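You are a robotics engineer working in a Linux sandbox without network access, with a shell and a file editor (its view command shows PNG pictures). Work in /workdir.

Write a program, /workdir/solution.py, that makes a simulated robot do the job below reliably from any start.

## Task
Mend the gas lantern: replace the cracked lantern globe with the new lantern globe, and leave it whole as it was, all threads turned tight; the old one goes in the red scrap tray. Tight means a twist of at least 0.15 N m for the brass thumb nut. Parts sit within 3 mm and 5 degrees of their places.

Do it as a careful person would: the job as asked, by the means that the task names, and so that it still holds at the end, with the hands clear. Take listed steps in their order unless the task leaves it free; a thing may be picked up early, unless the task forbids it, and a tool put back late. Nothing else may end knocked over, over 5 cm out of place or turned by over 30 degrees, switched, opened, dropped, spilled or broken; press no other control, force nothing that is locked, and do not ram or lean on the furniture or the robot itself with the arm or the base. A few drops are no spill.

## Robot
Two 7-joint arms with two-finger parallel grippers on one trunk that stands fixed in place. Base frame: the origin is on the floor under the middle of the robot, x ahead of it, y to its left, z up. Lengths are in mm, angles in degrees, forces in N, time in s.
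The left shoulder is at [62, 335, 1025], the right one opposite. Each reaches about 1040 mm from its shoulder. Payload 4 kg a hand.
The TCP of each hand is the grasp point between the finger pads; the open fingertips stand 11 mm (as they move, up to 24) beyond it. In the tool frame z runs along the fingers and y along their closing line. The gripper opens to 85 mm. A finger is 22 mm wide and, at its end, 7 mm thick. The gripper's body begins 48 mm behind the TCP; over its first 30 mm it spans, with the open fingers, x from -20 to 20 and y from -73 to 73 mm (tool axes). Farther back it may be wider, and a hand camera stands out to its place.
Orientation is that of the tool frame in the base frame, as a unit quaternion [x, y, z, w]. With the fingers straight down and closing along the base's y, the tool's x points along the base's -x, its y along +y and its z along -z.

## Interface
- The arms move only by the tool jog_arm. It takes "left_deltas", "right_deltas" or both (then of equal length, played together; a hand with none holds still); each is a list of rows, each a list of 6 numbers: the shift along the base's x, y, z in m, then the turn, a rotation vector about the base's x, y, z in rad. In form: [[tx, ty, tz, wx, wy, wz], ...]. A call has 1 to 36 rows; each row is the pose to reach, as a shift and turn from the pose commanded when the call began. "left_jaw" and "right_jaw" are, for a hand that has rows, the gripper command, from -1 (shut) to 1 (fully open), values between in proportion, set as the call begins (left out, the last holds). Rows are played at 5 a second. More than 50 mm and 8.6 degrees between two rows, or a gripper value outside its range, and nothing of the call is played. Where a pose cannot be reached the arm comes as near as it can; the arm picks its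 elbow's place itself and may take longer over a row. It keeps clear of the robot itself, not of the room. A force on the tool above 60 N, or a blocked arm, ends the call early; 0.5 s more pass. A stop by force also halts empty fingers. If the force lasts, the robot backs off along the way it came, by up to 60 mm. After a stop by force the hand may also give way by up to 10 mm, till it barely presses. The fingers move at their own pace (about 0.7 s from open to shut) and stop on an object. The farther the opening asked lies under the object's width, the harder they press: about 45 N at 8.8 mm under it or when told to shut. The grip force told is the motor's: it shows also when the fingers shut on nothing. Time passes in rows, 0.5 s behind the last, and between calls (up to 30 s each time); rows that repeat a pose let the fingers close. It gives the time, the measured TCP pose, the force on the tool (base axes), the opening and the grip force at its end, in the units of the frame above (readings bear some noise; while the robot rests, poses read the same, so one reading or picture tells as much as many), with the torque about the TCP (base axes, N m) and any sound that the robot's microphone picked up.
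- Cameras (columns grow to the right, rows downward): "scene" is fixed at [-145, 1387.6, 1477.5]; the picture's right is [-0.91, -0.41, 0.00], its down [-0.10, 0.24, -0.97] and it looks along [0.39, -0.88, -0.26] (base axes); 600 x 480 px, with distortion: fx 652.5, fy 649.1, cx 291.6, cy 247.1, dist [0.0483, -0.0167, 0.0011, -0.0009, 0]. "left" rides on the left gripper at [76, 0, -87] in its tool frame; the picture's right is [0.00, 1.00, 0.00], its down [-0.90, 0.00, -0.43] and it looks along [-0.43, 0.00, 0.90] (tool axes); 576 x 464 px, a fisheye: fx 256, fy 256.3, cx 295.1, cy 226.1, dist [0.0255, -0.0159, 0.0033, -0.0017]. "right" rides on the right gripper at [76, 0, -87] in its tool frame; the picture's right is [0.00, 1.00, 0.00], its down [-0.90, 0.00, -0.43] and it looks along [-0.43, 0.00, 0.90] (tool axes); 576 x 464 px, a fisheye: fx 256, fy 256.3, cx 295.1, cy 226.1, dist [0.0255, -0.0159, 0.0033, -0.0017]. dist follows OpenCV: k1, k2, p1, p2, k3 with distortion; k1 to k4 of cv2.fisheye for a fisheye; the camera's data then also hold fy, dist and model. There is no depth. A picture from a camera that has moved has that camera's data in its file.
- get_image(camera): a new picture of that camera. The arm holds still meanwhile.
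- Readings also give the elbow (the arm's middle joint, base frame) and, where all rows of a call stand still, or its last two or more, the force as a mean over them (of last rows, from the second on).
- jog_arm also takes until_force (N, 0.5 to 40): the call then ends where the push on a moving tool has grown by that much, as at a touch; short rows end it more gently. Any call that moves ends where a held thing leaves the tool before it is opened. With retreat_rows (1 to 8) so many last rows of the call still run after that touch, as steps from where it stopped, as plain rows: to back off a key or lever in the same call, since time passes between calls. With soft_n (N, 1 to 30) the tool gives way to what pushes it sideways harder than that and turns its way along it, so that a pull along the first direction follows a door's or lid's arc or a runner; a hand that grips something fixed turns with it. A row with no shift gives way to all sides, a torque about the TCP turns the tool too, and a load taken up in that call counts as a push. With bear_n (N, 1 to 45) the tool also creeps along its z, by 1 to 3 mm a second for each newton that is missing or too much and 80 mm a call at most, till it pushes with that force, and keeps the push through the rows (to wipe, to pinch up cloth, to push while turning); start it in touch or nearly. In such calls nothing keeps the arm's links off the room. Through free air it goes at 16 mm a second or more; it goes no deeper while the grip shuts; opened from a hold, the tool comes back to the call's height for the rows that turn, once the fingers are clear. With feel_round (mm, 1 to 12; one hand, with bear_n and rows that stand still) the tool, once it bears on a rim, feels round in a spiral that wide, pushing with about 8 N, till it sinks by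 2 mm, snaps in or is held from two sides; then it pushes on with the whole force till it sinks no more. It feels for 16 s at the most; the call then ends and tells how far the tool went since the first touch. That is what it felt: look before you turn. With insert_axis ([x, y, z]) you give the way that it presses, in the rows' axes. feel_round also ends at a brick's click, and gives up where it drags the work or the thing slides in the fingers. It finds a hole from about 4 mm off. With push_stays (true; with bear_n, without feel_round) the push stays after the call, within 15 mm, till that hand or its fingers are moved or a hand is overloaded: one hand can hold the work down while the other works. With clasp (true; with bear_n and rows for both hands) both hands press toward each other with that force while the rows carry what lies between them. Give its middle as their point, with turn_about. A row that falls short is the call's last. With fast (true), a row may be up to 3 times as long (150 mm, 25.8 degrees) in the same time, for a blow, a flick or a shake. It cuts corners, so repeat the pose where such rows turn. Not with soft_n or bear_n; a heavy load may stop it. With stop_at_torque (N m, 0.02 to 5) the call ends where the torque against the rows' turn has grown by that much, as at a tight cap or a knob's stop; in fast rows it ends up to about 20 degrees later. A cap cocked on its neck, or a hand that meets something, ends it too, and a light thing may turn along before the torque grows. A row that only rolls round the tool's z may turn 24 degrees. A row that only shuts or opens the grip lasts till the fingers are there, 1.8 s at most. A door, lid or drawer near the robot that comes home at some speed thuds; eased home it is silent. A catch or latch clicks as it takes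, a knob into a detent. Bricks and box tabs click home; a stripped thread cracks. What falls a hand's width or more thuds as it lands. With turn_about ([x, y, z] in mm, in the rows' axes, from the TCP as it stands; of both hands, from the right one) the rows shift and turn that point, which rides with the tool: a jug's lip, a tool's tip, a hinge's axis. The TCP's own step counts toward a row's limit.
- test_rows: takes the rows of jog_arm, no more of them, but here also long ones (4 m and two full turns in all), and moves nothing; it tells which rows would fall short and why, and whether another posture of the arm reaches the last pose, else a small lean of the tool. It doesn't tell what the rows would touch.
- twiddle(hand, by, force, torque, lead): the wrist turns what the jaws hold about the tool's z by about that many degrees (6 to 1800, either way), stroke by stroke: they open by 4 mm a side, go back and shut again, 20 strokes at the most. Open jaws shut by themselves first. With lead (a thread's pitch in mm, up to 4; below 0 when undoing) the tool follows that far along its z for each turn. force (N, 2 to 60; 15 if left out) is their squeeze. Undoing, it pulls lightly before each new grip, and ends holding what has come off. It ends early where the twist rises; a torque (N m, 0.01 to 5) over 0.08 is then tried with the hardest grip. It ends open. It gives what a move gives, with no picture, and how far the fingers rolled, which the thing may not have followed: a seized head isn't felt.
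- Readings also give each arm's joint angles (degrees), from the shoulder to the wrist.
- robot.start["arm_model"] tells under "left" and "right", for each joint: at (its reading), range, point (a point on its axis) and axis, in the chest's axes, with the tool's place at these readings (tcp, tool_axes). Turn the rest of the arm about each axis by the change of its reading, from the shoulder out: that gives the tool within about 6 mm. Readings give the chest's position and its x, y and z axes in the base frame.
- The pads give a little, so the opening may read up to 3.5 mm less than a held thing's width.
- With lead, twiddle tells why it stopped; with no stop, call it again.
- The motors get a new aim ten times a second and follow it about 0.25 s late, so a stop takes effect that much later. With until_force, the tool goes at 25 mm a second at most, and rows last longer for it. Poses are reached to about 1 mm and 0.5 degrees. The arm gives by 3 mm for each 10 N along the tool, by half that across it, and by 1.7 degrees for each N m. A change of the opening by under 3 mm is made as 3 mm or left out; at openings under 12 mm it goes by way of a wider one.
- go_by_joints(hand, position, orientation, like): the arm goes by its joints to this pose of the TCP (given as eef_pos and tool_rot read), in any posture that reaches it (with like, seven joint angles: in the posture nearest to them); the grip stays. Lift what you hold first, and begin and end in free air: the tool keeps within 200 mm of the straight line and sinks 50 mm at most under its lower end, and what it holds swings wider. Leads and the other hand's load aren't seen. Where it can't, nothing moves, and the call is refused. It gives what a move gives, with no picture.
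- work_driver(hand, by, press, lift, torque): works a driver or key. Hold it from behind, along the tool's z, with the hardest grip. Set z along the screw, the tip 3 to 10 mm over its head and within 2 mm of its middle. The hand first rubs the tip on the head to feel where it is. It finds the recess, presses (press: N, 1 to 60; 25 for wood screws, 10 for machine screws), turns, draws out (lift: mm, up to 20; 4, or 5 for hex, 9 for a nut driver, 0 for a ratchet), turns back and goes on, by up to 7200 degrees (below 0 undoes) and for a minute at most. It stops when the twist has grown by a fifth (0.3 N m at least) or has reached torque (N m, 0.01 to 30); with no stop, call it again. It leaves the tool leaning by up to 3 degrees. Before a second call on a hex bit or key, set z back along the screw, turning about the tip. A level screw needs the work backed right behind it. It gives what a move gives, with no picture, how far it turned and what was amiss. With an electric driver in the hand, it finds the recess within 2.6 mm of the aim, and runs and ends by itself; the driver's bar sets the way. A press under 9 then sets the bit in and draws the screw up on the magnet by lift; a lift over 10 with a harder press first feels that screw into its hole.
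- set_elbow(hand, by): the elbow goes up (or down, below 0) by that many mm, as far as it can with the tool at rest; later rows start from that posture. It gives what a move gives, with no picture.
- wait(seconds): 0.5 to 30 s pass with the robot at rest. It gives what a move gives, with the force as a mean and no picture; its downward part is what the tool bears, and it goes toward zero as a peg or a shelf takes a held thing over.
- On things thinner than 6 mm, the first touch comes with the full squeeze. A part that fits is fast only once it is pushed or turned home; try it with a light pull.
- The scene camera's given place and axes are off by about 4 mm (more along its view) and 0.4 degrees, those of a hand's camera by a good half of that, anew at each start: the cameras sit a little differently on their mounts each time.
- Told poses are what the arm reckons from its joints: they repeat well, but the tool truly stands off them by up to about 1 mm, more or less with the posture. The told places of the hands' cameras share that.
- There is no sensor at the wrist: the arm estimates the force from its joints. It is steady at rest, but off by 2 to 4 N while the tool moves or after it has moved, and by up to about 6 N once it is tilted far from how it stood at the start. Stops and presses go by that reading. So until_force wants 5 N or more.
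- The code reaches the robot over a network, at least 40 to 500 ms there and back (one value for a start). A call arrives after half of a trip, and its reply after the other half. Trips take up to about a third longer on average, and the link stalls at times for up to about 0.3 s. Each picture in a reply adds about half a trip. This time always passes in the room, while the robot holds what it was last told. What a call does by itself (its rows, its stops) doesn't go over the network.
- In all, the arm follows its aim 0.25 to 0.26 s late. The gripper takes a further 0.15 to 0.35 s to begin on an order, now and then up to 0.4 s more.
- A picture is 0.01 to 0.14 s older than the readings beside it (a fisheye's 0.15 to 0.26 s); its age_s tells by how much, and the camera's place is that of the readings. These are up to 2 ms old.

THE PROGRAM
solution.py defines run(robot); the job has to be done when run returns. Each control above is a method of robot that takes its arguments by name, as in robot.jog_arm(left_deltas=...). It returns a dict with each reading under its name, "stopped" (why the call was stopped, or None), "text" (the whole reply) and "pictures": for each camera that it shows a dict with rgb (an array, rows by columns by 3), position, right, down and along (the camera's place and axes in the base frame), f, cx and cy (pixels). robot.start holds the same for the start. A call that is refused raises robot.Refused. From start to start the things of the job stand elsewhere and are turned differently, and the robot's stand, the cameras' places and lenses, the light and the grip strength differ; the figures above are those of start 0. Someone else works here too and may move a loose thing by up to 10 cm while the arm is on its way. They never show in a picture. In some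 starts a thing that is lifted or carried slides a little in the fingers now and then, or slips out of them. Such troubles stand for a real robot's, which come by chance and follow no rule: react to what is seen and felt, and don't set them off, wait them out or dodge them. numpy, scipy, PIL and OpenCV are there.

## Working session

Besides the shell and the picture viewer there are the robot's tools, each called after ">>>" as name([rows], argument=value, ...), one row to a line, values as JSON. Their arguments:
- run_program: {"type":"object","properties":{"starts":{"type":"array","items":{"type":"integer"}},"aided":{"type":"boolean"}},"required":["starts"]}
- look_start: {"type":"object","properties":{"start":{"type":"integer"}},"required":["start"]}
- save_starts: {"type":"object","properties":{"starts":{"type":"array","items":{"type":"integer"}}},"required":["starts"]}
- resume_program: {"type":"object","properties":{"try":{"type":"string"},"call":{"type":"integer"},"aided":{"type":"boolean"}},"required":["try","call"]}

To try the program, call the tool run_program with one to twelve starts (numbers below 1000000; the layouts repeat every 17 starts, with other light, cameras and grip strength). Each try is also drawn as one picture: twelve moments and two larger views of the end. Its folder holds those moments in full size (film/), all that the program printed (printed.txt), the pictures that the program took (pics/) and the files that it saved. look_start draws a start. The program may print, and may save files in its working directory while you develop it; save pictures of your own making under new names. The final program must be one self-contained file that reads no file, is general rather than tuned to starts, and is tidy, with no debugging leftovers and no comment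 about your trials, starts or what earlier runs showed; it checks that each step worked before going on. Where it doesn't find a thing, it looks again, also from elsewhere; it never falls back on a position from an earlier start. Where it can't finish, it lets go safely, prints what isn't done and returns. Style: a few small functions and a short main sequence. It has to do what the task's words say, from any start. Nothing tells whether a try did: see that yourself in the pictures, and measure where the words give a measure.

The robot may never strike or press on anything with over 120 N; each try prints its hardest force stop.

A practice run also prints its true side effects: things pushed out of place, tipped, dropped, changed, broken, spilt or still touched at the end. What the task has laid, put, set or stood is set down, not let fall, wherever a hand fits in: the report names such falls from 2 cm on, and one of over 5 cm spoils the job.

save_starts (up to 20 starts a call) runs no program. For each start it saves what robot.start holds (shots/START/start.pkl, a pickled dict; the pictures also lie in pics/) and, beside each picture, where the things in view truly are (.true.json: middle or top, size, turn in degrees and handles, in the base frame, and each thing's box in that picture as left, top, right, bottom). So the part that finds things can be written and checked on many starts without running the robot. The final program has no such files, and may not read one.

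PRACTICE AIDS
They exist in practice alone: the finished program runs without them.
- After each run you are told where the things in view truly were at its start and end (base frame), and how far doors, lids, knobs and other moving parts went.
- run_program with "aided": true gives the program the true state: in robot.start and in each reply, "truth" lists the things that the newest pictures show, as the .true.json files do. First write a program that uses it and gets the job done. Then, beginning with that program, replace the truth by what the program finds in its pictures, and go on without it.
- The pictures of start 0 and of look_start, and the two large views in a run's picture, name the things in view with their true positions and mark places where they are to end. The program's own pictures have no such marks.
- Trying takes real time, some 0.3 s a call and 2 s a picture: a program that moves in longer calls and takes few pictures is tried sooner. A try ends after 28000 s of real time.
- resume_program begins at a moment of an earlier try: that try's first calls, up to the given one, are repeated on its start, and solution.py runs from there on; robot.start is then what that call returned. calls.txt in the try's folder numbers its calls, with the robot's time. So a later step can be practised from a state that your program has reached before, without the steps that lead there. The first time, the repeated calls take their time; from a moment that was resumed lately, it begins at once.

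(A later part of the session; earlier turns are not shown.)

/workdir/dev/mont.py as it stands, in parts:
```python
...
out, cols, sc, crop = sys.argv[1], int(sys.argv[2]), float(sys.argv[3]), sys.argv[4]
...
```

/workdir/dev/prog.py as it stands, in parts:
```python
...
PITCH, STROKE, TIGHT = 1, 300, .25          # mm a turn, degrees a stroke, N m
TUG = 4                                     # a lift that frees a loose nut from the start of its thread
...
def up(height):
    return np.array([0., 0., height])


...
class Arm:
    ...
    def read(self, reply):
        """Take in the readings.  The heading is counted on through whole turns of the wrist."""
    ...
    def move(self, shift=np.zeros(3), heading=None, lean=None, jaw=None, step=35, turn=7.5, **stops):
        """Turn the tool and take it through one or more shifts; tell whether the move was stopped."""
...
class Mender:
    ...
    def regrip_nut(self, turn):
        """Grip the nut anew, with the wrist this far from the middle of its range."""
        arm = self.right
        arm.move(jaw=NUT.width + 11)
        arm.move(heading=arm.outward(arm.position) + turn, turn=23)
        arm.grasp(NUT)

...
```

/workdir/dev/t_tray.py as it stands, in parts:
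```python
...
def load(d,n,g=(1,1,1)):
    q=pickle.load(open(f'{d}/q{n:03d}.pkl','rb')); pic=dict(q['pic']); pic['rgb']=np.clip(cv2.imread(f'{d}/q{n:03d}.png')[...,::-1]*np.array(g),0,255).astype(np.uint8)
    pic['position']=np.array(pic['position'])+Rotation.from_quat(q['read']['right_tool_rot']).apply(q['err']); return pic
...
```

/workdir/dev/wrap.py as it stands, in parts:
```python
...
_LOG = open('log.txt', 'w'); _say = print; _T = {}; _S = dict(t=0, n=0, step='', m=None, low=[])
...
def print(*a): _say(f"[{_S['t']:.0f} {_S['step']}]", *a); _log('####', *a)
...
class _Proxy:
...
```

View /workdir/runs/064_start7010/film.png

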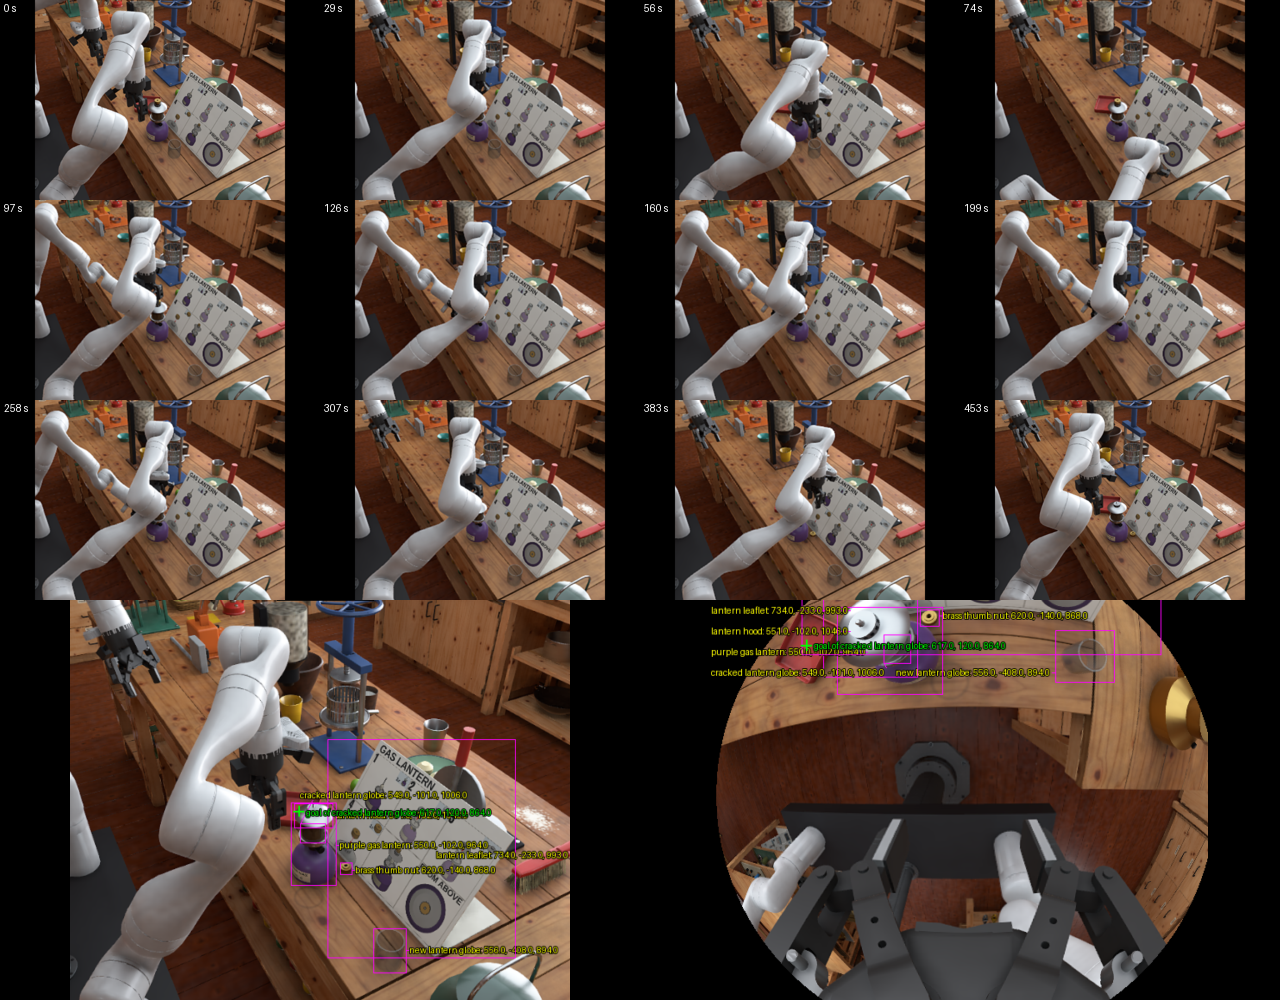

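View /workdir/runs/064_start7007/film.png

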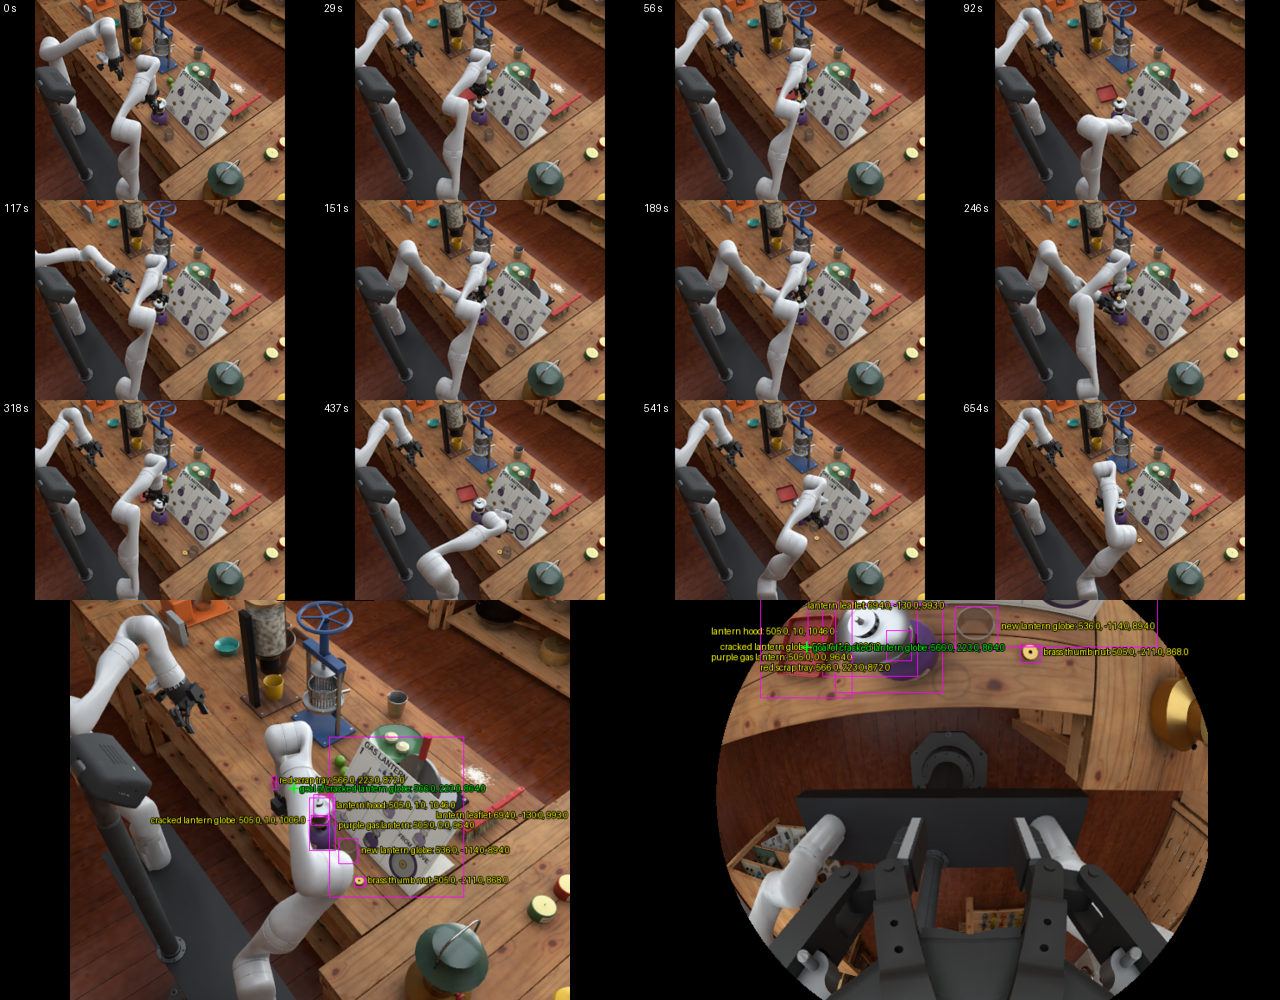

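```bash
cd /workdir && md5sum solution.py dev/prog.py && head -3 runs/064_start7010/calls.txt && awk '{printf "%s:%s:%s  ", $1,$2,substr($4,1,3)} END {print ""}' runs/064_start7010/calls.txt | fold -w 200 | tail -18; python3 - <<'EOF'
import json,glob
for s in ('7010','7007'):
    print(s)
    print('; '.join(f"{f[-14:-11]} {[round(v) for v in json.load(open(f))['position']]}" for f in sorted(glob.glob(f'/workdir/runs/064_start{s}/pics/*_right.json'))))
EOF
```

```text
6ef087d02f70691110997dc94b98db55  solution.py
6ef087d02f70691110997dc94b98db55  dev/prog.py
1 1.3 s jog_arm
2 6.1 s jog_arm
3 11.0 s jog_arm
39.0:get  18:40.9:jog  19:41.0:get  20:41.9:jog  21:42.0:get  22:43.8:jog  23:43.9:get  24:45.5:jog  25:45.7:get  26:46.6:jog  27:48.6:jog  28:48.7:get  29:50.5:jog  30:50.6:get  31:53.0:jog  32:53.1:
get  33:55.8:jog  34:55.9:get  35:57.0:jog  36:57.1:get  37:59.5:jog  38:61.3:jog  39:61.4:get  40:62.4:jog  41:65.8:jog  42:67.7:jog  43:67.8:get  44:69.2:jog  45:71.0:jog  46:71.8:jog  47:73.6:jog  
48:73.7:get  49:78.2:jog  50:79.4:jog  51:80.8:jog  52:83.0:jog  53:83.8:jog  54:84.6:jog  55:87.1:jog  56:87.2:get  57:88.3:jog  58:89.1:jog  59:89.9:jog  60:90.0:get  61:92.9:jog  62:93.7:jog  63:93
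.8:get  64:97.0:jog  65:97.8:jog  66:97.9:get  67:99.0:jog  68:99.8:jog  69:99.9:get  70:101.5:jog  71:103.5:jog  72:104.3:jog  73:104.4:get  74:106.1:jog  75:106.9:jog  76:107.0:get  77:108.0:jog  78
:111.8:jog  79:113.7:jog  80:115.0:jog  81:118.4:jog  82:119.6:jog  83:125.6:jog  84:126.8:jog  85:127.7:jog  86:128.7:jog  87:134.8:jog  88:136.2:jog  89:142.2:jog  90:143.4:jog  91:144.2:jog  92:145
.5:jog  93:151.6:jog  94:152.9:jog  95:158.9:jog  96:160.1:jog  97:160.9:jog  98:163.0:jog  99:169.3:jog  100:170.7:jog  101:176.8:jog  102:178.6:jog  103:179.4:jog  104:181.5:jog  105:187.9:jog  106:
189.3:jog  107:195.6:jog  108:196.8:jog  109:197.6:jog  110:199.5:jog  111:205.6:jog  112:207.0:jog  113:213.0:jog  114:214.2:jog  115:215.0:jog  116:217.2:jog  117:223.4:jog  118:224.8:jog  119:230.8
:jog  120:232.1:jog  121:232.9:jog  122:234.5:jog  123:240.7:jog  124:241.9:jog  125:247.9:jog  126:249.1:jog  127:250.0:jog  128:252.0:jog  129:258.2:jog  130:259.6:jog  131:265.8:jog  132:267.0:jog 
 133:267.8:jog  134:269.0:jog  135:273.2:jog  136:274.6:jog  137:279.9:jog  138:281.1:jog  139:281.9:jog  140:284.0:jog  141:291.0:jog  142:292.4:jog  143:295.5:jog  144:296.5:jog  145:297.7:jog  146:
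298.9:jog  147:301.2:jog  148:304.1:jog  149:305.1:jog  150:306.7:jog  151:306.8:get  152:307.9:jog  153:308.7:jog  154:309.6:jog  155:309.7:get  156:312.6:jog  157:313.4:jog  158:313.5:get  159:316.7
:jog  160:317.6:jog  161:317.7:get  162:318.8:jog  163:319.7:jog  164:319.8:get  165:321.4:jog  166:323.3:jog  167:324.1:jog  168:324.2:get  169:325.7:jog  170:326.5:jog  171:326.6:get  172:327.6:jog 
 173:331.0:jog  174:332.2:jog  175:333.6:jog  176:337.0:jog  177:338.4:jog  178:344.4:jog  179:346.4:jog  180:347.2:jog  181:349.0:jog  182:350.0:jog  183:350.8:jog  184:356.4:jog  185:356.5:get  186:
359.3:jog  187:359.4:get  188:360.6:jog  189:360.7:get  190:362.1:jog  191:362.2:get  192:364.0:jog  193:364.1:get  194:366.6:jog  195:366.7:get  196:368.7:jog  197:370.5:jog  198:370.6:get  199:371.6
:jog  200:372.8:jog  201:375.0:jog  202:377.0:jog  203:378.3:jog  204:380.6:jog  205:383.4:jog  206:384.2:jog  207:385.6:jog  208:385.7:get  209:387.9:jog  210:388.0:get  211:390.6:jog  212:390.7:get 
 213:392.6:jog  214:394.3:jog  215:395.6:jog  216:397.0:jog  217:397.8:jog  218:398.6:jog  219:399.4:jog  220:400.7:jog  221:400.8:get  222:403.0:jog  223:403.1:get  224:406.5:jog  225:406.6:get  226:
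408.7:jog  227:410.5:jog  228:412.5:jog  229:413.9:jog  230:414.7:jog  231:415.6:jog  232:416.4:jog  233:417.9:jog  234:418.1:get  235:420.4:jog  236:420.5:get  237:423.1:jog  238:423.2:get  239:425.4
:jog  240:427.3:jog  241:427.4:get  242:428.4:jog  243:429.6:jog  244:431.2:jog  245:432.0:jog  246:432.8:jog  247:433.7:jog  248:435.6:jog  249:435.8:get  250:437.9:jog  251:438.1:get  252:440.8:jog 
 253:440.9:get  254:443.7:jog  255:445.5:jog  256:445.6:get  257:446.6:jog  258:447.8:jog  259:449.4:jog  260:450.2:jog  261:451.0:jog  262:453.2:jog  
7010
000 [298, -269, 1295]; 007 [535, -114, 1215]; 010 [557, -100, 1216]; 017 [558, -99, 1195]; 020 [557, -98, 1194]; 022 [568, -105, 1194]; 024 [566, -122, 1193]; 027 [577, -124, 1194]; 029 [594, -106, 1193]; 031 [598, -93, 1194]; 035 [546, -319, 1216]; 037 [561, -249, 1214]; 039 [603, 10, 1236]; 042 [546, -320, 1214]; 044 [561, -246, 1214]; 048 [580, -236, 1061]; 053 [579, -238, 1020]; 059 [574, -398, 1042]; 069 [556, -99, 1214]; 074 [556, -100, 1214]; 077 [555, -102, 1216]; 081 [555, -101, 1214]; 084 [556, -100, 1214]; 089 [555, -99, 1214]; 092 [607, -77, 1215]; 185 [555, -102, 1215]; 189 [554, -103, 1214]; 192 [554, -103, 1214]; 195 [554, -102, 1215]; 198 [553, -103, 1214]; 203 [555, -102, 1214]; 206 [612, -80, 1217]; 221 [543, -323, 1215]; 223 [554, -102, 1214]; 225 [553, -103, 1214]; 227 [482, -103, 1216]; 230 [554, -212, 1214]; 232 [620, -141, 1215]; 235 [693, -143, 1046]; 246 [619, -140, 1215]; 248 [543, -322, 1214]; 250 [620, -139, 1213]; 259 [621, -140, 1215]; 261 [542, -322, 1214]; 264 [619, -140, 1215]; 273 [620, -140, 1215]; 275 [542, -322, 1214]; 277 [620, -139, 1214]; 280 [693, -142, 1045]; 289 [622, -139, 1213]; 291 [543, -323, 1215]; 293 [620, -140, 1215]; 296 [694, -144, 1044]
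7007
000 [287, -106, 1296]; 007 [493, -9, 1216]; 010 [509, -2, 1216]; 018 [510, -3, 1195]; 020 [508, -2, 1195]; 023 [510, -1, 1196]; 025 [478, -72, 1195]; 028 [583, -19, 1196]; 030 [514, 73, 1195]; 033 [434, -12, 1197]; 037 [499, -222, 1216]; 039 [476, -147, 1216]; 042 [575, 221, 1242]; 044 [499, -222, 1216]; 047 [476, -147, 1216]; 050 [496, -139, 1061]; 056 [496, -138, 1022]; 062 [528, -302, 1045]; 072 [510, -3, 1216]; 077 [507, -2, 1216]; 081 [508, -1, 1215]; 084 [506, -3, 1216]; 088 [508, -2, 1216]; 092 [508, -3, 1216]; 096 [569, 44, 1213]; 163 [497, -222, 1217]; 165 [508, -2, 1215]; 168 [503, -78, 1220]; 173 [503, -78, 1180]; 185 [507, -2, 1215]; 187 [497, -223, 1216]; 189 [507, -1, 1216]; 191 [437, -3, 1217]; 193 [508, -112, 1217]; 195 [506, 109, 1215]; 197 [486, -222, 1216]; 199 [479, -296, 1216]; 213 [507, -2, 1216]; 215 [497, -222, 1216]; 217 [479, -296, 1216]; 219 [508, -321, 1215]; 221 [464, -284, 1217]; 235 [508, -2, 1216]; 237 [497, -220, 1216]; 239 [468, -287, 1216]; 252 [507, -3, 1217]; 254 [498, -219, 1214]; 256 [460, -281, 1217]; 272 [507, -176, 1216]; 274 [449, -257, 1216]; 285 [507, -1, 1216]; 287 [497, -222, 1216]; 289 [449, -257, 1217]; 291 [455, -237, 1215]; 305 [499, -192, 1216]; 307 [575, -164, 1018]; 312 [504, -190, 1215]; 314 [496, -222, 1215]; 317 [503, -190, 1216]; 320 [525, -262, 1015]; 324 [525, -262, 974]; 329 [529, -285, 997]; 338 [497, -222, 1216]; 340 [507, -18, 1216]; 342 [507, -17, 1216]; 345 [512, -18, 1217]; 349 [497, -222, 1216]; 351 [507, -17, 1216]; 353 [507, -16, 1218]; 356 [514, -21, 1220]; 361 [498, -222, 1216]; 363 [508, -18, 1217]; 365 [509, -17, 1218]; 368 [515, -22, 1219]; 372 [496, -222, 1216]; 374 [507, -18, 1216]; 376 [506, -18, 1216]; 379 [516, -22, 1218]; 383 [497, -223, 1216]; 385 [507, -18, 1216]; 387 [507, -19, 1216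]; 391 [517, -26, 1215]; 395 [496, -222, 1216]; 397 [507, -19, 1216]; 399 [508, -19, 1216]; 402 [513, -22, 1216]
```

```bash
cd /workdir && cat dev/mont.py | head -30; python3 - <<'EOF'
import cv2, numpy as np
def mont(d, ids, out, crop=(100,476,40,330)):
    ims=[]
    for i in ids:
        im=cv2.imread(f'{d}/pics/{i:03d}_right.png')[crop[2]:crop[3],crop[0]:crop[1]].copy()
        cv2.putText(im,str(i),(4,20),0,.7,(0,255,255),2); ims.append(im)
    while len(ims)%4: ims.append(ims[0]*0)
    cv2.imwrite(out,np.vstack([np.hstack(ims[i:i+4]) for i in range(0,len(ims),4)]))
mont('runs/064_start7010',[92,185,189,203,206,223,232,235],'tmp/m7010.png',(100,476,0,330))
mont('runs/064_start7007',[173,185,197,199,221,256,291,305,338,340,342,345],'tmp/m7007.png',(100,476,0,290))
EOF
```

```text
import sys
from PIL import Image
# usage: mont.py out cols scale [crop l,t,r,b|-] files...
out, cols, sc, crop = sys.argv[1], int(sys.argv[2]), float(sys.argv[3]), sys.argv[4]
ims = [Image.open(f).convert('RGB') for f in sys.argv[5:]]
if crop != '-': ims = [i.crop(tuple(map(int, crop.split(',')))) for i in ims]
ims = [i.resize((int(i.width*sc), int(i.height*sc)), Image.LANCZOS) for i in ims]
w, h = max(i.width for i in ims), max(i.height for i in ims)
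M = Image.new('RGB', (w*cols, h*((len(ims)+cols-1)//cols)))
for k, i in enumerate(ims): M.paste(i, ((k%cols)*w, (k//cols)*h))
M.save(out)
```

View /workdir/tmp/m7010.png

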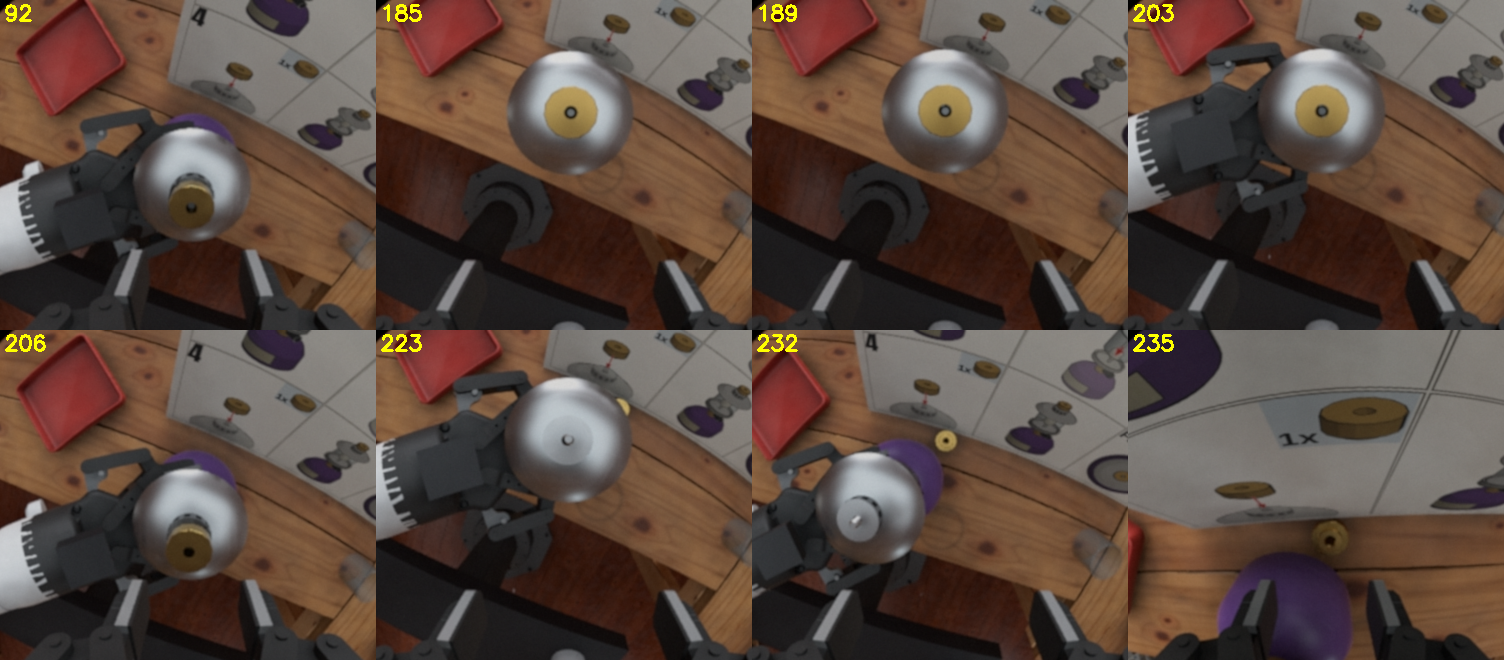

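View /workdir/tmp/m7007.png

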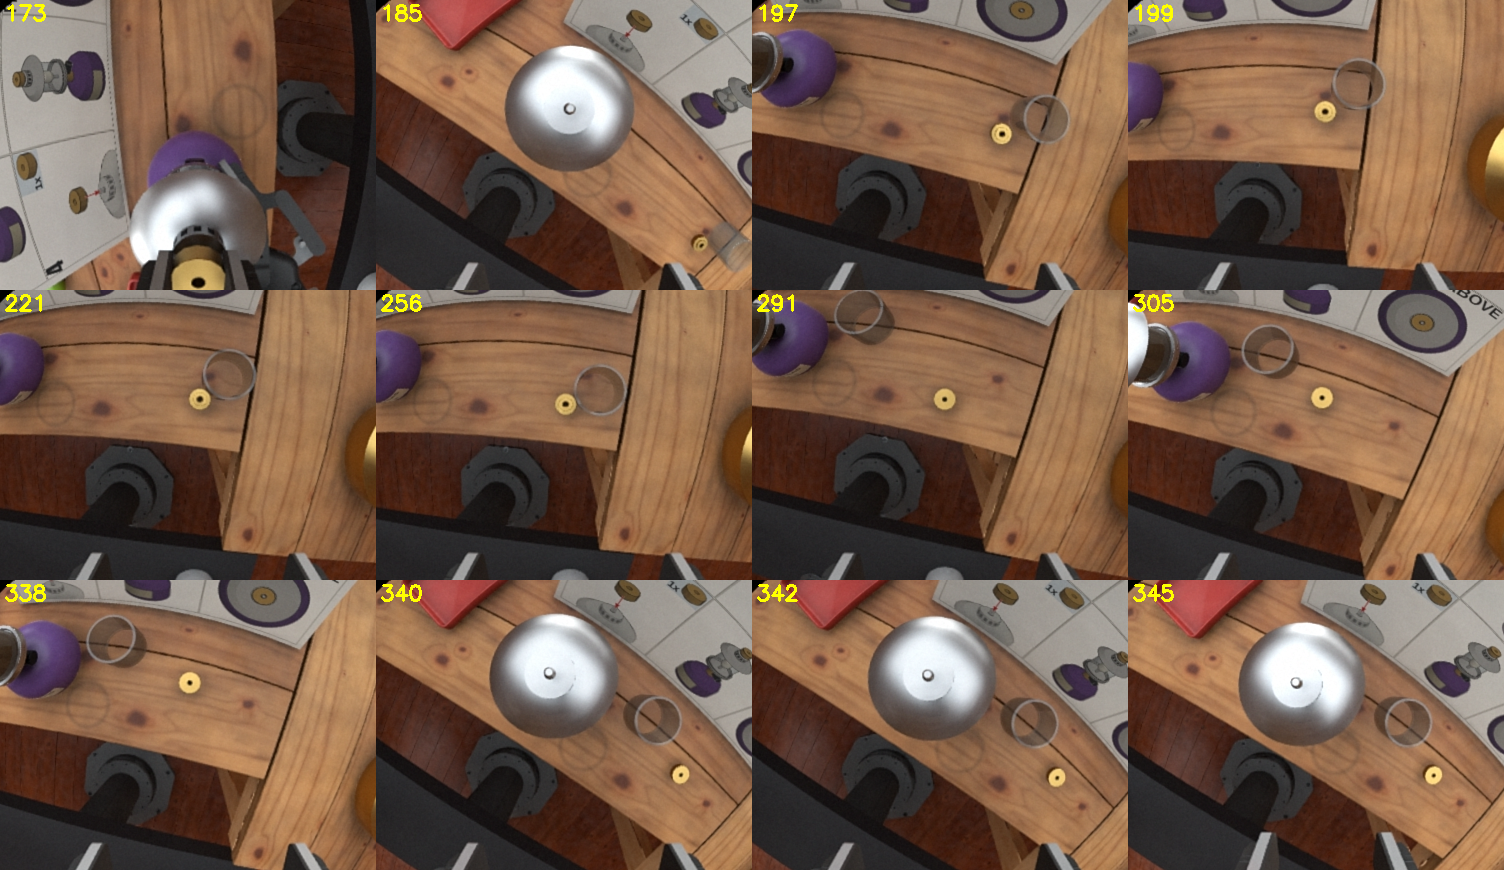

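```bash
cd /workdir && cat dev/prog.py dev/wrap.py > solution.py && echo ok
```

```text
ok
```

>>> run_program(starts=[7010], aided=true)

```text
start 7010: the program ran to its end; ended at 897 s after 472 calls; force stops 0; side effects: none; picture: runs/065_start7010/film.png
truly, at the start (base frame, mm): new lantern globe middle [560.0, -248.0, 894.0], turned -122.0 degrees; lantern hood middle [555.0, -100.0, 1046.0], turned -90.0 degrees; brass thumb nut middle [555.0, -100.0, 1066.0], turned -90.0 degrees; cracked lantern globe middle [555.0, -100.0, 1006.0], turned -90.0 degrees; red scrap tray top [617.0, 120.0, 864.0], turned -127.0 degrees; purple gas lantern middle [555.0, -100.0, 964.0], turned -90.0 degrees; lantern leaflet middle [733.0, -233.0, 993.0], turned -88.0 degrees
truly, at the end (base frame, mm): new lantern globe middle [552.0, -102.0, 1006.0], turned -122.0 degrees; lantern hood middle [553.0, -103.0, 1046.0], turned -93.0 degrees; brass thumb nut middle [553.0, -102.0, 1066.0], turned 52.0 degrees; cracked lantern globe middle [615.0, 121.0, 898.0], turned -112.0 degrees; red scrap tray top [617.0, 120.0, 864.0], turned -127.0 degrees; purple gas lantern middle [553.0, -102.0, 964.0], turned -91.0 degrees; lantern leaflet middle [733.0, -233.0, 993.0], turned -88.0 degrees
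truly, parts that move: roti press handle turns from 0 (shut) to 80 (open) degrees: -0 at the start, -0 to -0 on the way, -0 at the end; pressure lamp air pump slides from 0 (shut) to 35 (open) mm: -0 at the start, -0 to -0 on the way, -0 at the end; pressure lamp spark button slides from 0 (shut) to 4 (open) mm: -0 at the start, -0 to -0 on the way, -0 at the end; pressure lamp fuel valve turns from 0 (shut) to 120 (open) degrees: 0 at the start, 0 to 0 on the way, 0 at the end; coconut press plate slides from 0 (shut) to 122 (open) mm: 0 at the start, 0 to 0 on the way, 0 at the end; coconut press screw wheel turns from 0 (shut) to 360 (open) degrees: 0 at the start, 0 to 0 on the way, 0 at the end
[285 take_off_nut ] TCP [   0.5 -211.6   50.1]
[285 take_off_nut ] Mishap: the nut slipped out.
[435 scrap cracked globe] Mishap: the cracked globe found no room to stand.
[819 screw_on_nut ] Mishap: the nut is not as far down as it was.
[897 withdraw ] cam [-1.4  0.4  1.2] bench 858.7 pics 96 margins [(0.16, 'new globe', 68), (0.18, 'cracked globe', 50)] cpu 30
```

```bash
cd /workdir && grep "^c" runs/065_start7010/log.txt | sed -n 60,125p | cut -c1-190; grep -n "not as far" -B32 runs/065_start7010/log.txt | grep -v "top \|pic" | cut -c1-260 | tail -24; grep -n "no room" -B10 runs/065_start7010/log.txt | cut -c1-200
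cat > dev/exp17.py <<'EOF'

def run(robot):
    p = _Proxy(robot); m = Mender.__new__(Mender); _S['m'] = m
    m.robot = p; m.left, m.right = Arm(p, 'left'), Arm(p, 'right'); m.camera_error = np.zeros(3); m.in_hand = np.zeros(3); m.blocked = []
    _say(robot.start['text'])
    arm = m.right
    try:
        for _ in range(3):
            m.regrip_nut(-STROKE / 2)
            arm.move(up(PITCH * STROKE / 360), arm.heading + STROKE, turn=12)
            height = arm.position[2]
            arm.move(up(TUG), step=2)
            arm.move(up(-TUG))
    except Mishap as e: print(e)
    _LOG.flush(); _say(open('log.txt').read())
EOF
cat dev/prog.py dev/wrap.py dev/exp17.py > solution.py
```

```text
c84 132.4 r [ 554.  -101.2 1084.7] h-166 l0 w 25.9 F [-2.2  2.1 -4.7] j [175 -51  96  55  54 108 140]   
c85 133.3 r [ 554.3 -100.9 1084.7] h-167 l0 w 25.9 F [-4.2  1.5 -0.3] j [175 -51  96  55  54 108 140]   
c86 134.7 r [ 554.5 -100.9 1084.4] h-167 l0 w 38.1 F [-2.4 -0.2 -0.8] j [175 -51  96  55  54 108 140]   
c87 141.3 r [ 556.1 -101.9 1084.1] h-123 l0 w 38.1 F [-2.2  0.4 -1.7] j [ 176  -49   99   55   52  106 -175]   
c88 142.7 r [ 554.6 -100.7 1084.7] h-123 l0 w 25.9 F [-3.5  0.9 -0.4] j [ 176  -49   99   55   52  106 -175]   
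c89 149.0 r [ 554.5 -101.3 1085.5] h175 l0 w 25.9 F [-3.9  3.4  2. ] j [176 -49 100  54  51 106 123]   
c90 150.2 r [ 554.3 -101.4 1085.4] h176 l0 w 25.9 F [-3.3  3.1 -0.6] j [175 -53  92  55  57 110 120]   
c91 151.1 r [ 553.9 -101.  1085.5] h176 l0 w 25.9 F [-2.4  3.5  4.8] j [175 -52  93  55  56 109 121]   
c92 153.1 r [ 554.  -100.5 1085.4] h176 l0 w 38.1 F [-1.7  0.2  0. ] j [176 -52  93  55  56 109 121]   
c93 159.9 r [ 554.3 -103.4 1083.4] h-125 l-0 w 37.7 F [-0.8 -0.9 -1.1] j [ 175  -46  105   56   46  102 -176]   
c94 161.1 r [ 553.2 -102.5 1083.8] h-125 l-0 w 27.8 F [-2.7 -0.6  0. ] j [ 175  -46  105   56   46  103 -176]   
c95 167.1 r [ 552.4 -100.1 1084.4] h175 l0 w 27.8 F [-3.9  1.6 -1.1] j [175 -54  88  55  60 111 118]   
c96 168.3 r [ 553.3 -100.5 1084.8] h175 l0 w 27.8 F [-3.7  1.6 -5.7] j [175 -51  95  55  54 108 121]   
c97 169.2 r [ 553.  -100.  1084.7] h175 l0 w 27.8 F [-5.1  0.5 -1.2] j [175 -51  95  55  54 108 121]   
c98 172.0 r [ 551.4 -101.  1084.4] h175 l0 w 38.1 F [-1.3  0.7  0.2] j [175 -51  95  56  54 108 120]   
c99 177.9 r [ 554.5 -102.6 1083.8] h-124 l0 w 38.1 F [-0.8 -1.1  0. ] j [ 176  -48  104   56   48  104 -175]   
c100 179.3 r [ 553.6 -101.9 1084.2] h-124 l0 w 27.8 F [-3.  -1.2  0. ] j [ 176  -47  104   56   48  104 -175]   
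c101 185.3 r [ 553.5 -101.5 1085. ] h176 l0 w 27.8 F [-3.4  2.  -0.7] j [175 -55  85  55  62 112 118]   
c102 186.5 r [ 553.8 -101.8 1085.2] h176 l0 w 27.8 F [-2.6  2.2 -6.3] j [175 -52  92  55  56 109 121]   
c103 187.3 r [ 553.5 -101.2 1085. ] h176 l0 w 27.8 F [-3.1  1.6 -1.1] j [175 -52  92  55  56 109 121]   
c104 188.6 r [ 554.9 -102.9 1084.8] h176 l-0 w 38.1 F [-1.5 -0.2 -1.6] j [175 -52  92  55  56 109 121]   
c105 194.7 r [ 553.9 -103.3 1084.4] h-125 l0 w 38.1 F [ 0.7  0.  -0.6] j [ 175  -47  105   56   47  103 -176]   
c106 196.1 r [ 552.9 -102.2 1084.8] h-125 l0 w 25.9 F [-1.1 -0.4 -0.2] j [ 175  -47  105   56   47  103 -175]   
c107 202.1 r [ 552.5 -101.4 1085.6] h176 l0 w 25.9 F [-3.4  1.4 -1.3] j [176 -55  87  55  61 112 119]   
c108 203.3 r [ 552.8 -101.8 1085.8] h176 l0 w 25.9 F [-2.6  2.  -8. ] j [175 -52  93  55  56 109 121]   
c109 204.1 r [ 552.7 -101.1 1085.6] h176 l0 w 25.9 F [-3.3  1.5 -1.3] j [175 -52  94  55  56 109 121]   
c110 205.3 r [ 554.3 -102.8 1085.3] h175 l-0 w 38.5 F [-1.2 -2.2 -1.2] j [175 -52  94  55  56 109 121]   
c111 212.1 r [ 554.2 -103.5 1085.3] h-125 l0 w 38.5 F [-1.1 -0.9 -0.9] j [ 175  -47  104   56   48  104 -176]   
c112 213.5 r [ 553.2 -101.8 1085.7] h-124 l-0 w 27.8 F [-3.4 -0.3 -0.8] j [ 175  -47  104   56   47  103 -176]   
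c113 219.5 r [ 553.2 -100.8 1086.5] h176 l0 w 27.8 F [-2.8  2.1 -0.9] j [175 -52  92  55  57 110 120]   
c114 220.7 r [ 554.3 -101.7 1086.9] h176 l1 w 27.8 F [-3.8  3.8 -5.8] j [175 -50  98  54  52 107 123]   
c115 221.5 r [ 553.6 -100.7 1086.6] h176 l0 w 27.8 F [-3.7  1.9 -0.5] j [176 -51  96  54  54 108 122]   
c116 222.8 r [ 554.9 -101.9 1086.6] h175 l-0 w 38.1 F [-1.8 -0.3 -0.7] j [175 -51  96  55  54 108 122]   
c117 228.8 r [ 554.4 -101.9 1086.9] h-123 l0 w 38.1 F [-1.4 -1.4 -1.3] j [ 176  -49  100   55   50  106 -175]   
c118 230.0 r [ 553.9 -101.5 1086.5] h-123 l0 w 27.8 F [-2.5 -0.6 -1.6] j [ 176  -49  100   55   50  106 -175]   
c119 236.0 r [ 553.2 -100.8 1087.2] h176 l0 w 27.8 F [-3.7  2.7 -0.9] j [175 -52  92  55  57 110 120]   
c120 237.2 r [ 554.3 -101.8 1087.6] h176 l0 w 27.8 F [-4.5  2.6 -7.1] j [175 -50  99  54  51 107 123]   
c121 238.0 r [ 553.9 -101.  1087.7] h176 l0 w 27.8 F [-3.8  1.6 -1.4] j [175 -52  92  55  57 110 120]   
c122 239.2 r [ 554.3 -102.4 1087.6] h176 l0 w 38.1 F [-2.1  0.5 -0.6] j [175 -52  92  55  57 110 120]   
c123 245.4 r [ 555.6 -102.  1087.7] h-123 l0 w 38.1 F [-1.  -0.4  0.2] j [ 176  -49  100   54   51  106 -175]   
c124 246.8 r [ 553.7 -101.5 1087.6] h-123 l0 w 25.9 F [-3.9 -0.3  0.6] j [ 176  -49  100   55   51  106 -175]   
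c125 252.9 r [ 553.4 -101.1 1087.9] h176 l0 w 25.9 F [-3.4  3.4 -0.3] j [175 -51  95  55  54 108 121]   
c126 254.1 r [ 554.1 -102.4 1090.9] h176 l0 w 25.9 F [-3.7  3.6 -2.6] j [176 -49  99  54  51 107 123]   
c127 254.9 r [ 553.1 -101.6 1090.9] h175 l0 w 25.9 F [-5.3  1.2  3.7] j [175 -52  92  54  56 109 121]   
c128 256.8 r [ 553.  -101.6 1091. ] h176 l0 w 45.5 F [-1.9 -1.6 -0.6] j [175 -52  92  54  56 110 121]   
c129 257.6 r [ 553.  -101.6 1091.1] h176 l0 w 45.5 F [-1.9 -1.5 -0.6] j [175 -52  92  54  56 110 121]   right hand out of reach, approached as far as the arm can: row 1 (row 1: joint 1 at it
c130 259.2 r [ 554.  -103.7 1095.3] h175 l-0 w 45.5 F [-0.5  0.1 -1.2] j [175 -53  89  54  59 111 120]   right hand out of reach, approached as far as the arm can: row 1 (row 1: joint 1 at i
c131 264.6 r [ 467.9 -321.5 1127.3] h2 l0 w 85.1 F [-0.9 -0.6 -0.2] j [135 -20 117  78  18  92 -15]   
c133 267.2 r [ 486.2 -131.8 1126.6] h26 l-0 w 85.1 F [-1.9 -1.4 -0.6] j [170 -31 116  66  28  99 -19]   
c135 270.6 r [ 540.5 -108.2 1126.7] h-54 l-0 w 47.4 F [-2.7 -1.1 -0.4] j [ 176  -46   97   51   51  111 -105]   right hand out of reach, approached as far as the arm can: row 12 (row 12: joi
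c136 271.4 r [ 542.7 -108.5 1127.8] h-54 l-0 w 47.4 F [-2.3 -1.5 -0.4] j [ 175  -46   97   51   50  110 -105]   right hand out of reach, approached as far as the arm can: row 1 (row 1: joint
c138 272.5 r [ 544.8 -108.6 1128. ] h-54 l-0 w 47.4 F [-2.  -0.9  0.2] j [ 176  -47   98   50   51  110 -105]   right hand out of reach, approached as far as the arm can: row 1 (row 1: joint
c139 276.1 r [ 553.9 -100.5 1087. ] h-54 l-0 w 47.4 F [-1.7 -0.6  0.2] j [ 175  -49   98   56   51  105 -107] {'until_force': 6}  
c140 277.5 r [ 554.  -100.6 1087.5] h-54 l-0 w 25.9 F [-1.7 -0.4  0.1] j [ 175  -49   98   56   51  105 -107]   
c142 279.0 r [ 553.9 -100.4 1091.4] h-54 l-0 w 25.9 F [-2.3  0.6 -2.2] j [ 175  -49   98   55   51  106 -107]   
c143 281.1 r [ 553.3 -102.7 1108.9] h-54 l-0 w 25.9 F [-0.9  0.4 -1.2] j [ 175  -51   91   52   56  111 -108] {'until_force': 6}  
c144 282.0 r [ 553.2 -102.6 1108.8] h-54 l-1 w 25.9 F [-1.   0.4 -1.1] j [ 175  -51   91   52   56  111 -108]   right hand out of reach, approached as far as the arm can: row 1 (row 1: joint
c145 285.4 r [ 554.8 -311.9  908.8] h-54 l-1 w 0.0 F [-1.   1.3 -0.4] j [ 140  -59   97   91   58   82 -101]  STOP stopped in row 13 (right hand): the held thing left the tool; the commanded
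c146 288.1 r [ 555.6 -312.  1125.9] h-54 l-1 w 0.0 F [-1.4 -0.4 -0.2] j [146 -45  92  61  48 108 -88]   
c147 289.4 l [552.8 -96.7 975.3] h125 l-66 w 85.1 F [ 0.1 -1.2  1.4] j [  40   34   14  118 -140   45  -27]   
c148 290.8 l [ 520.9  -50.9 1000. ] h125 l-66 w 85.1 F [-0.4 -3.1  0.7] j [  37   26   14  126 -136   47  -27]   
c149 293.0 l [ 448.5   53.7 1117.3] h125 l-50 w 85.1 F [-0.2 -1.9  0.9] j [  24   -3    6  118  -54   34 -106]   
c150 296.0 l [ 329.2  379.3 1199.5] h125 l-20 w 85.1 F [-0.3 -2.2  0.7] j [   0  -10   26   90  -15   96 -102]   
c151 298.9 r [ 485.1 -133.3 1126.3] h25 l-0 w 85.1 F [-1.5 -1.4 -0.3] j [165 -42  92  66  44 107 -32]   
c153 301.9 r [ 469.  -321.8 1127.4] h2 l0 w 85.1 F [-0.7 -0.3 -1.8] j [130 -38  83  78  39 103 -36]   
c155 304.8 r [ 485.2 -132.3 1126.9] h25 l0 w 85.1 F [-0.9 -1.9 -0.7] j [165 -42  92  66  44 106 -32]   
579-c401 714.5 r [ 553.2 -100.6 1088.2] h-124 l-1 w 27.8 F [-0.9  1.9  6. ] j [  47   37   51   55  -29   98 -131] {'stop_at_torque': 0.4}  
580-c402 715.3 r [ 553.2 -100.6 1088.2] h-124 l-0 w 27.8 F [0.7 3.  1.5] j [  47   37   51   55  -29   98 -131]   
581-c403 716.5 r [ 553.7 -102.3 1086.9] h-125 l-0 w 38.5 F [-0.1  1.9 -1.3] j [  47   37   51   55  -29   98 -132]   
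582-c404 722.1 r [ 554.1 -102.3 1087.7] h176 l-0 w 38.5 F [-1.1 -0.6 -2. ] j [  7  38 -43  52  26  97 136]   
583-c405 723.7 r [ 553.9 -101.3 1087.6] h176 l-0 w 25.9 F [ 0.1  2.  -1.9] j [  7  38 -43  52  26  96 136]   
584-c406 724.5 r [ 553.9 -101.2 1087.6] h176 l-0 w 25.9 F [0.1 0.7 2.8] j [  7  38 -43  52  26  96 136]   
585-c407 730.0 r [ 553.6 -100.4 1087.3] h-124 l-1 w 25.9 F [0.1 1.6 5.3] j [  47   38   52   55  -29   98 -131] {'stop_at_torque': 0.4}  
586-c408 730.8 r [ 553.7 -100.4 1087.3] h-124 l-1 w 25.9 F [-0.4  0.7  0.8] j [  47   38   52   55  -29   98 -131]   
587-c409 732.1 r [ 553.5 -101.9 1086.4] h-124 l-0 w 38.1 F [-1.2 -0.2 -1.6] j [  47   38   52   55  -29   98 -131]   
588-c410 737.7 r [ 553.5 -101.7 1086.9] h176 l-0 w 38.1 F [-0.6 -0.6 -1.6] j [  8  38 -40  53  24  96 137]   
589-c411 739.1 r [ 553.6 -101.3 1085.7] h175 l-0 w 27.8 F [-1.5  0.1 -2. ] j [  8  38 -40  53  24  96 136]   
590-c412 739.9 r [ 553.6 -101.3 1085.7] h175 l-0 w 27.8 F [-1.6  0.   0.8] j [  8  38 -40  53  24  96 136]   
591-c413 745.4 r [ 553.3 -100.8 1085. ] h-124 l-1 w 27.8 F [-0.4  1.3  1.8] j [  46   36   47   56  -26   96 -132] {'stop_at_torque': 0.4}  
592-c414 746.2 r [ 553.3 -100.8 1085. ] h-124 l-0 w 27.8 F [-0.9  2.  -1.5] j [  46   37   47   56  -26   96 -133]   
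593-c415 796.4 r [ 553.  -101.  1083.7] h-7 l0 w 40.7 F [-0.6 -0.2 -2.3] j [ 29  33  10  54  -5  93 -29] {'hand': 'right', 'by': 720, 'force': 15, 'torque': 0.25, 'lead': 1} STOP fingers rolled: 402.0 | strokes: 5 | stopped: the twist at the wrist rose to the 
594-c416 808.2 r [ 553.3 -101.5 1084.1] h-9 l0 w 38.9 F [ 0.7 -0.4  0.1] j [ 29  33  10  55  -5  93 -30] {'hand': 'right', 'by': 720, 'force': 15, 'torque': 0.25, 'lead': 1} STOP fingers rolled: 1.0 | strokes: 2 | stopped: the twist at the wrist rose to the to
595-c417 809.5 r [ 553.2 -101.5 1084.1] h-9 l0 w 58.8 F [ 0.6 -0.4  0.1] j [ 29  33  10  55  -5  93 -30]   
596-c418 810.5 r [ 553.9 -102.  1126.8] h-9 l0 w 58.8 F [-0.6  0.7 -1.8] j [ 29  34  10  45  -6 101 -31]   
597-c419 812.1 r [ 484.8 -134.  1127.2] h26 l0 w 85.1 F [-0.3  0.5 -1.3] j [26 21  2 65 -1 94  2]   
603-c421 813.8 r [ 552.8 -101.3 1126.2] h26 l-0 w 0.0 F [-0.8 -0.8 -1.4] j [ 26  34   3  44  -2 102   2]   
604-c422 816.8 r [ 553.  -101.  1099.3] h26 l-0 w 0.0 F [-1.  -0.1  0.4] j [26 33  3 51 -2 96  2] {'until_force': 6} STOP 
605-c423 818.1 r [ 553.  -101.  1099.2] h26 l0 w 0.0 F [-0.9 -0.1  0.6] j [26 33  2 51 -2 96  2] {'until_force': 6} STOP 
606-c424 818.9 r [ 553.7 -101.4 1125.9] h26 l0 w 0.0 F [-0.6  0.3 -1.7] j [ 26  34   3  45  -2 101   2]   
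607:#### Mishap: the nut is not as far down as it was.
332-  pic 52 call 237
333-    gauge cracked globe [ 1.7 -0.2  0. ] True
334-c238 427.5 r [ 555.   -99.3 1022.8] h-24 l33 w 57.7 F [-1.5 -0.1 -3.5] j [ 175  -46   98   92   78   91 -107]   
335-c239 429.5 r [ 554.2  -99.1 1041.5] h-24 l33 w 57.7 F [-2.   0.1 -4.4] j [ 175  -45   97   90   76   93 -105] {'until_force': 6}  
336-c240 431.8 r [ 554.8 -100.1 1111.4] h-24 l33 w 57.7 F [-1.9 -0.9 -3. ] j [176 -42  94  81  74 100 -97]   right hand out of reach, approached as far as the arm can: row 8 (row 8: joint 1 at its end
337-c241 432.7 r [ 554.8 -101.6 1129. ] h-24 l33 w 57.7 F [-1.9  0.5 -2.7] j [175 -42  90  79  76 103 -96]   right hand out of reach, approached as far as the arm can: row 1 (row 1: joint 1 at its end
338-  pic 53 call 242
339-    gauge cracked globe [ 0.  -0.7 -1.5] True
340-c243 434.9 r [ 555.4 -100.7 1127.4] h-24 l33 w 57.7 F [-2.1  0.5 -2.1] j [176 -43  90  79  76 103 -96] {'until_force': 6}  right hand out of reach, approached as far as the arm can: row 1 (row 1: 
341-    lower cracked globe [ 61.3 215.3   4. ] inf signed 214.9
342:#### Mishap: the cracked globe found no room to stand.
```

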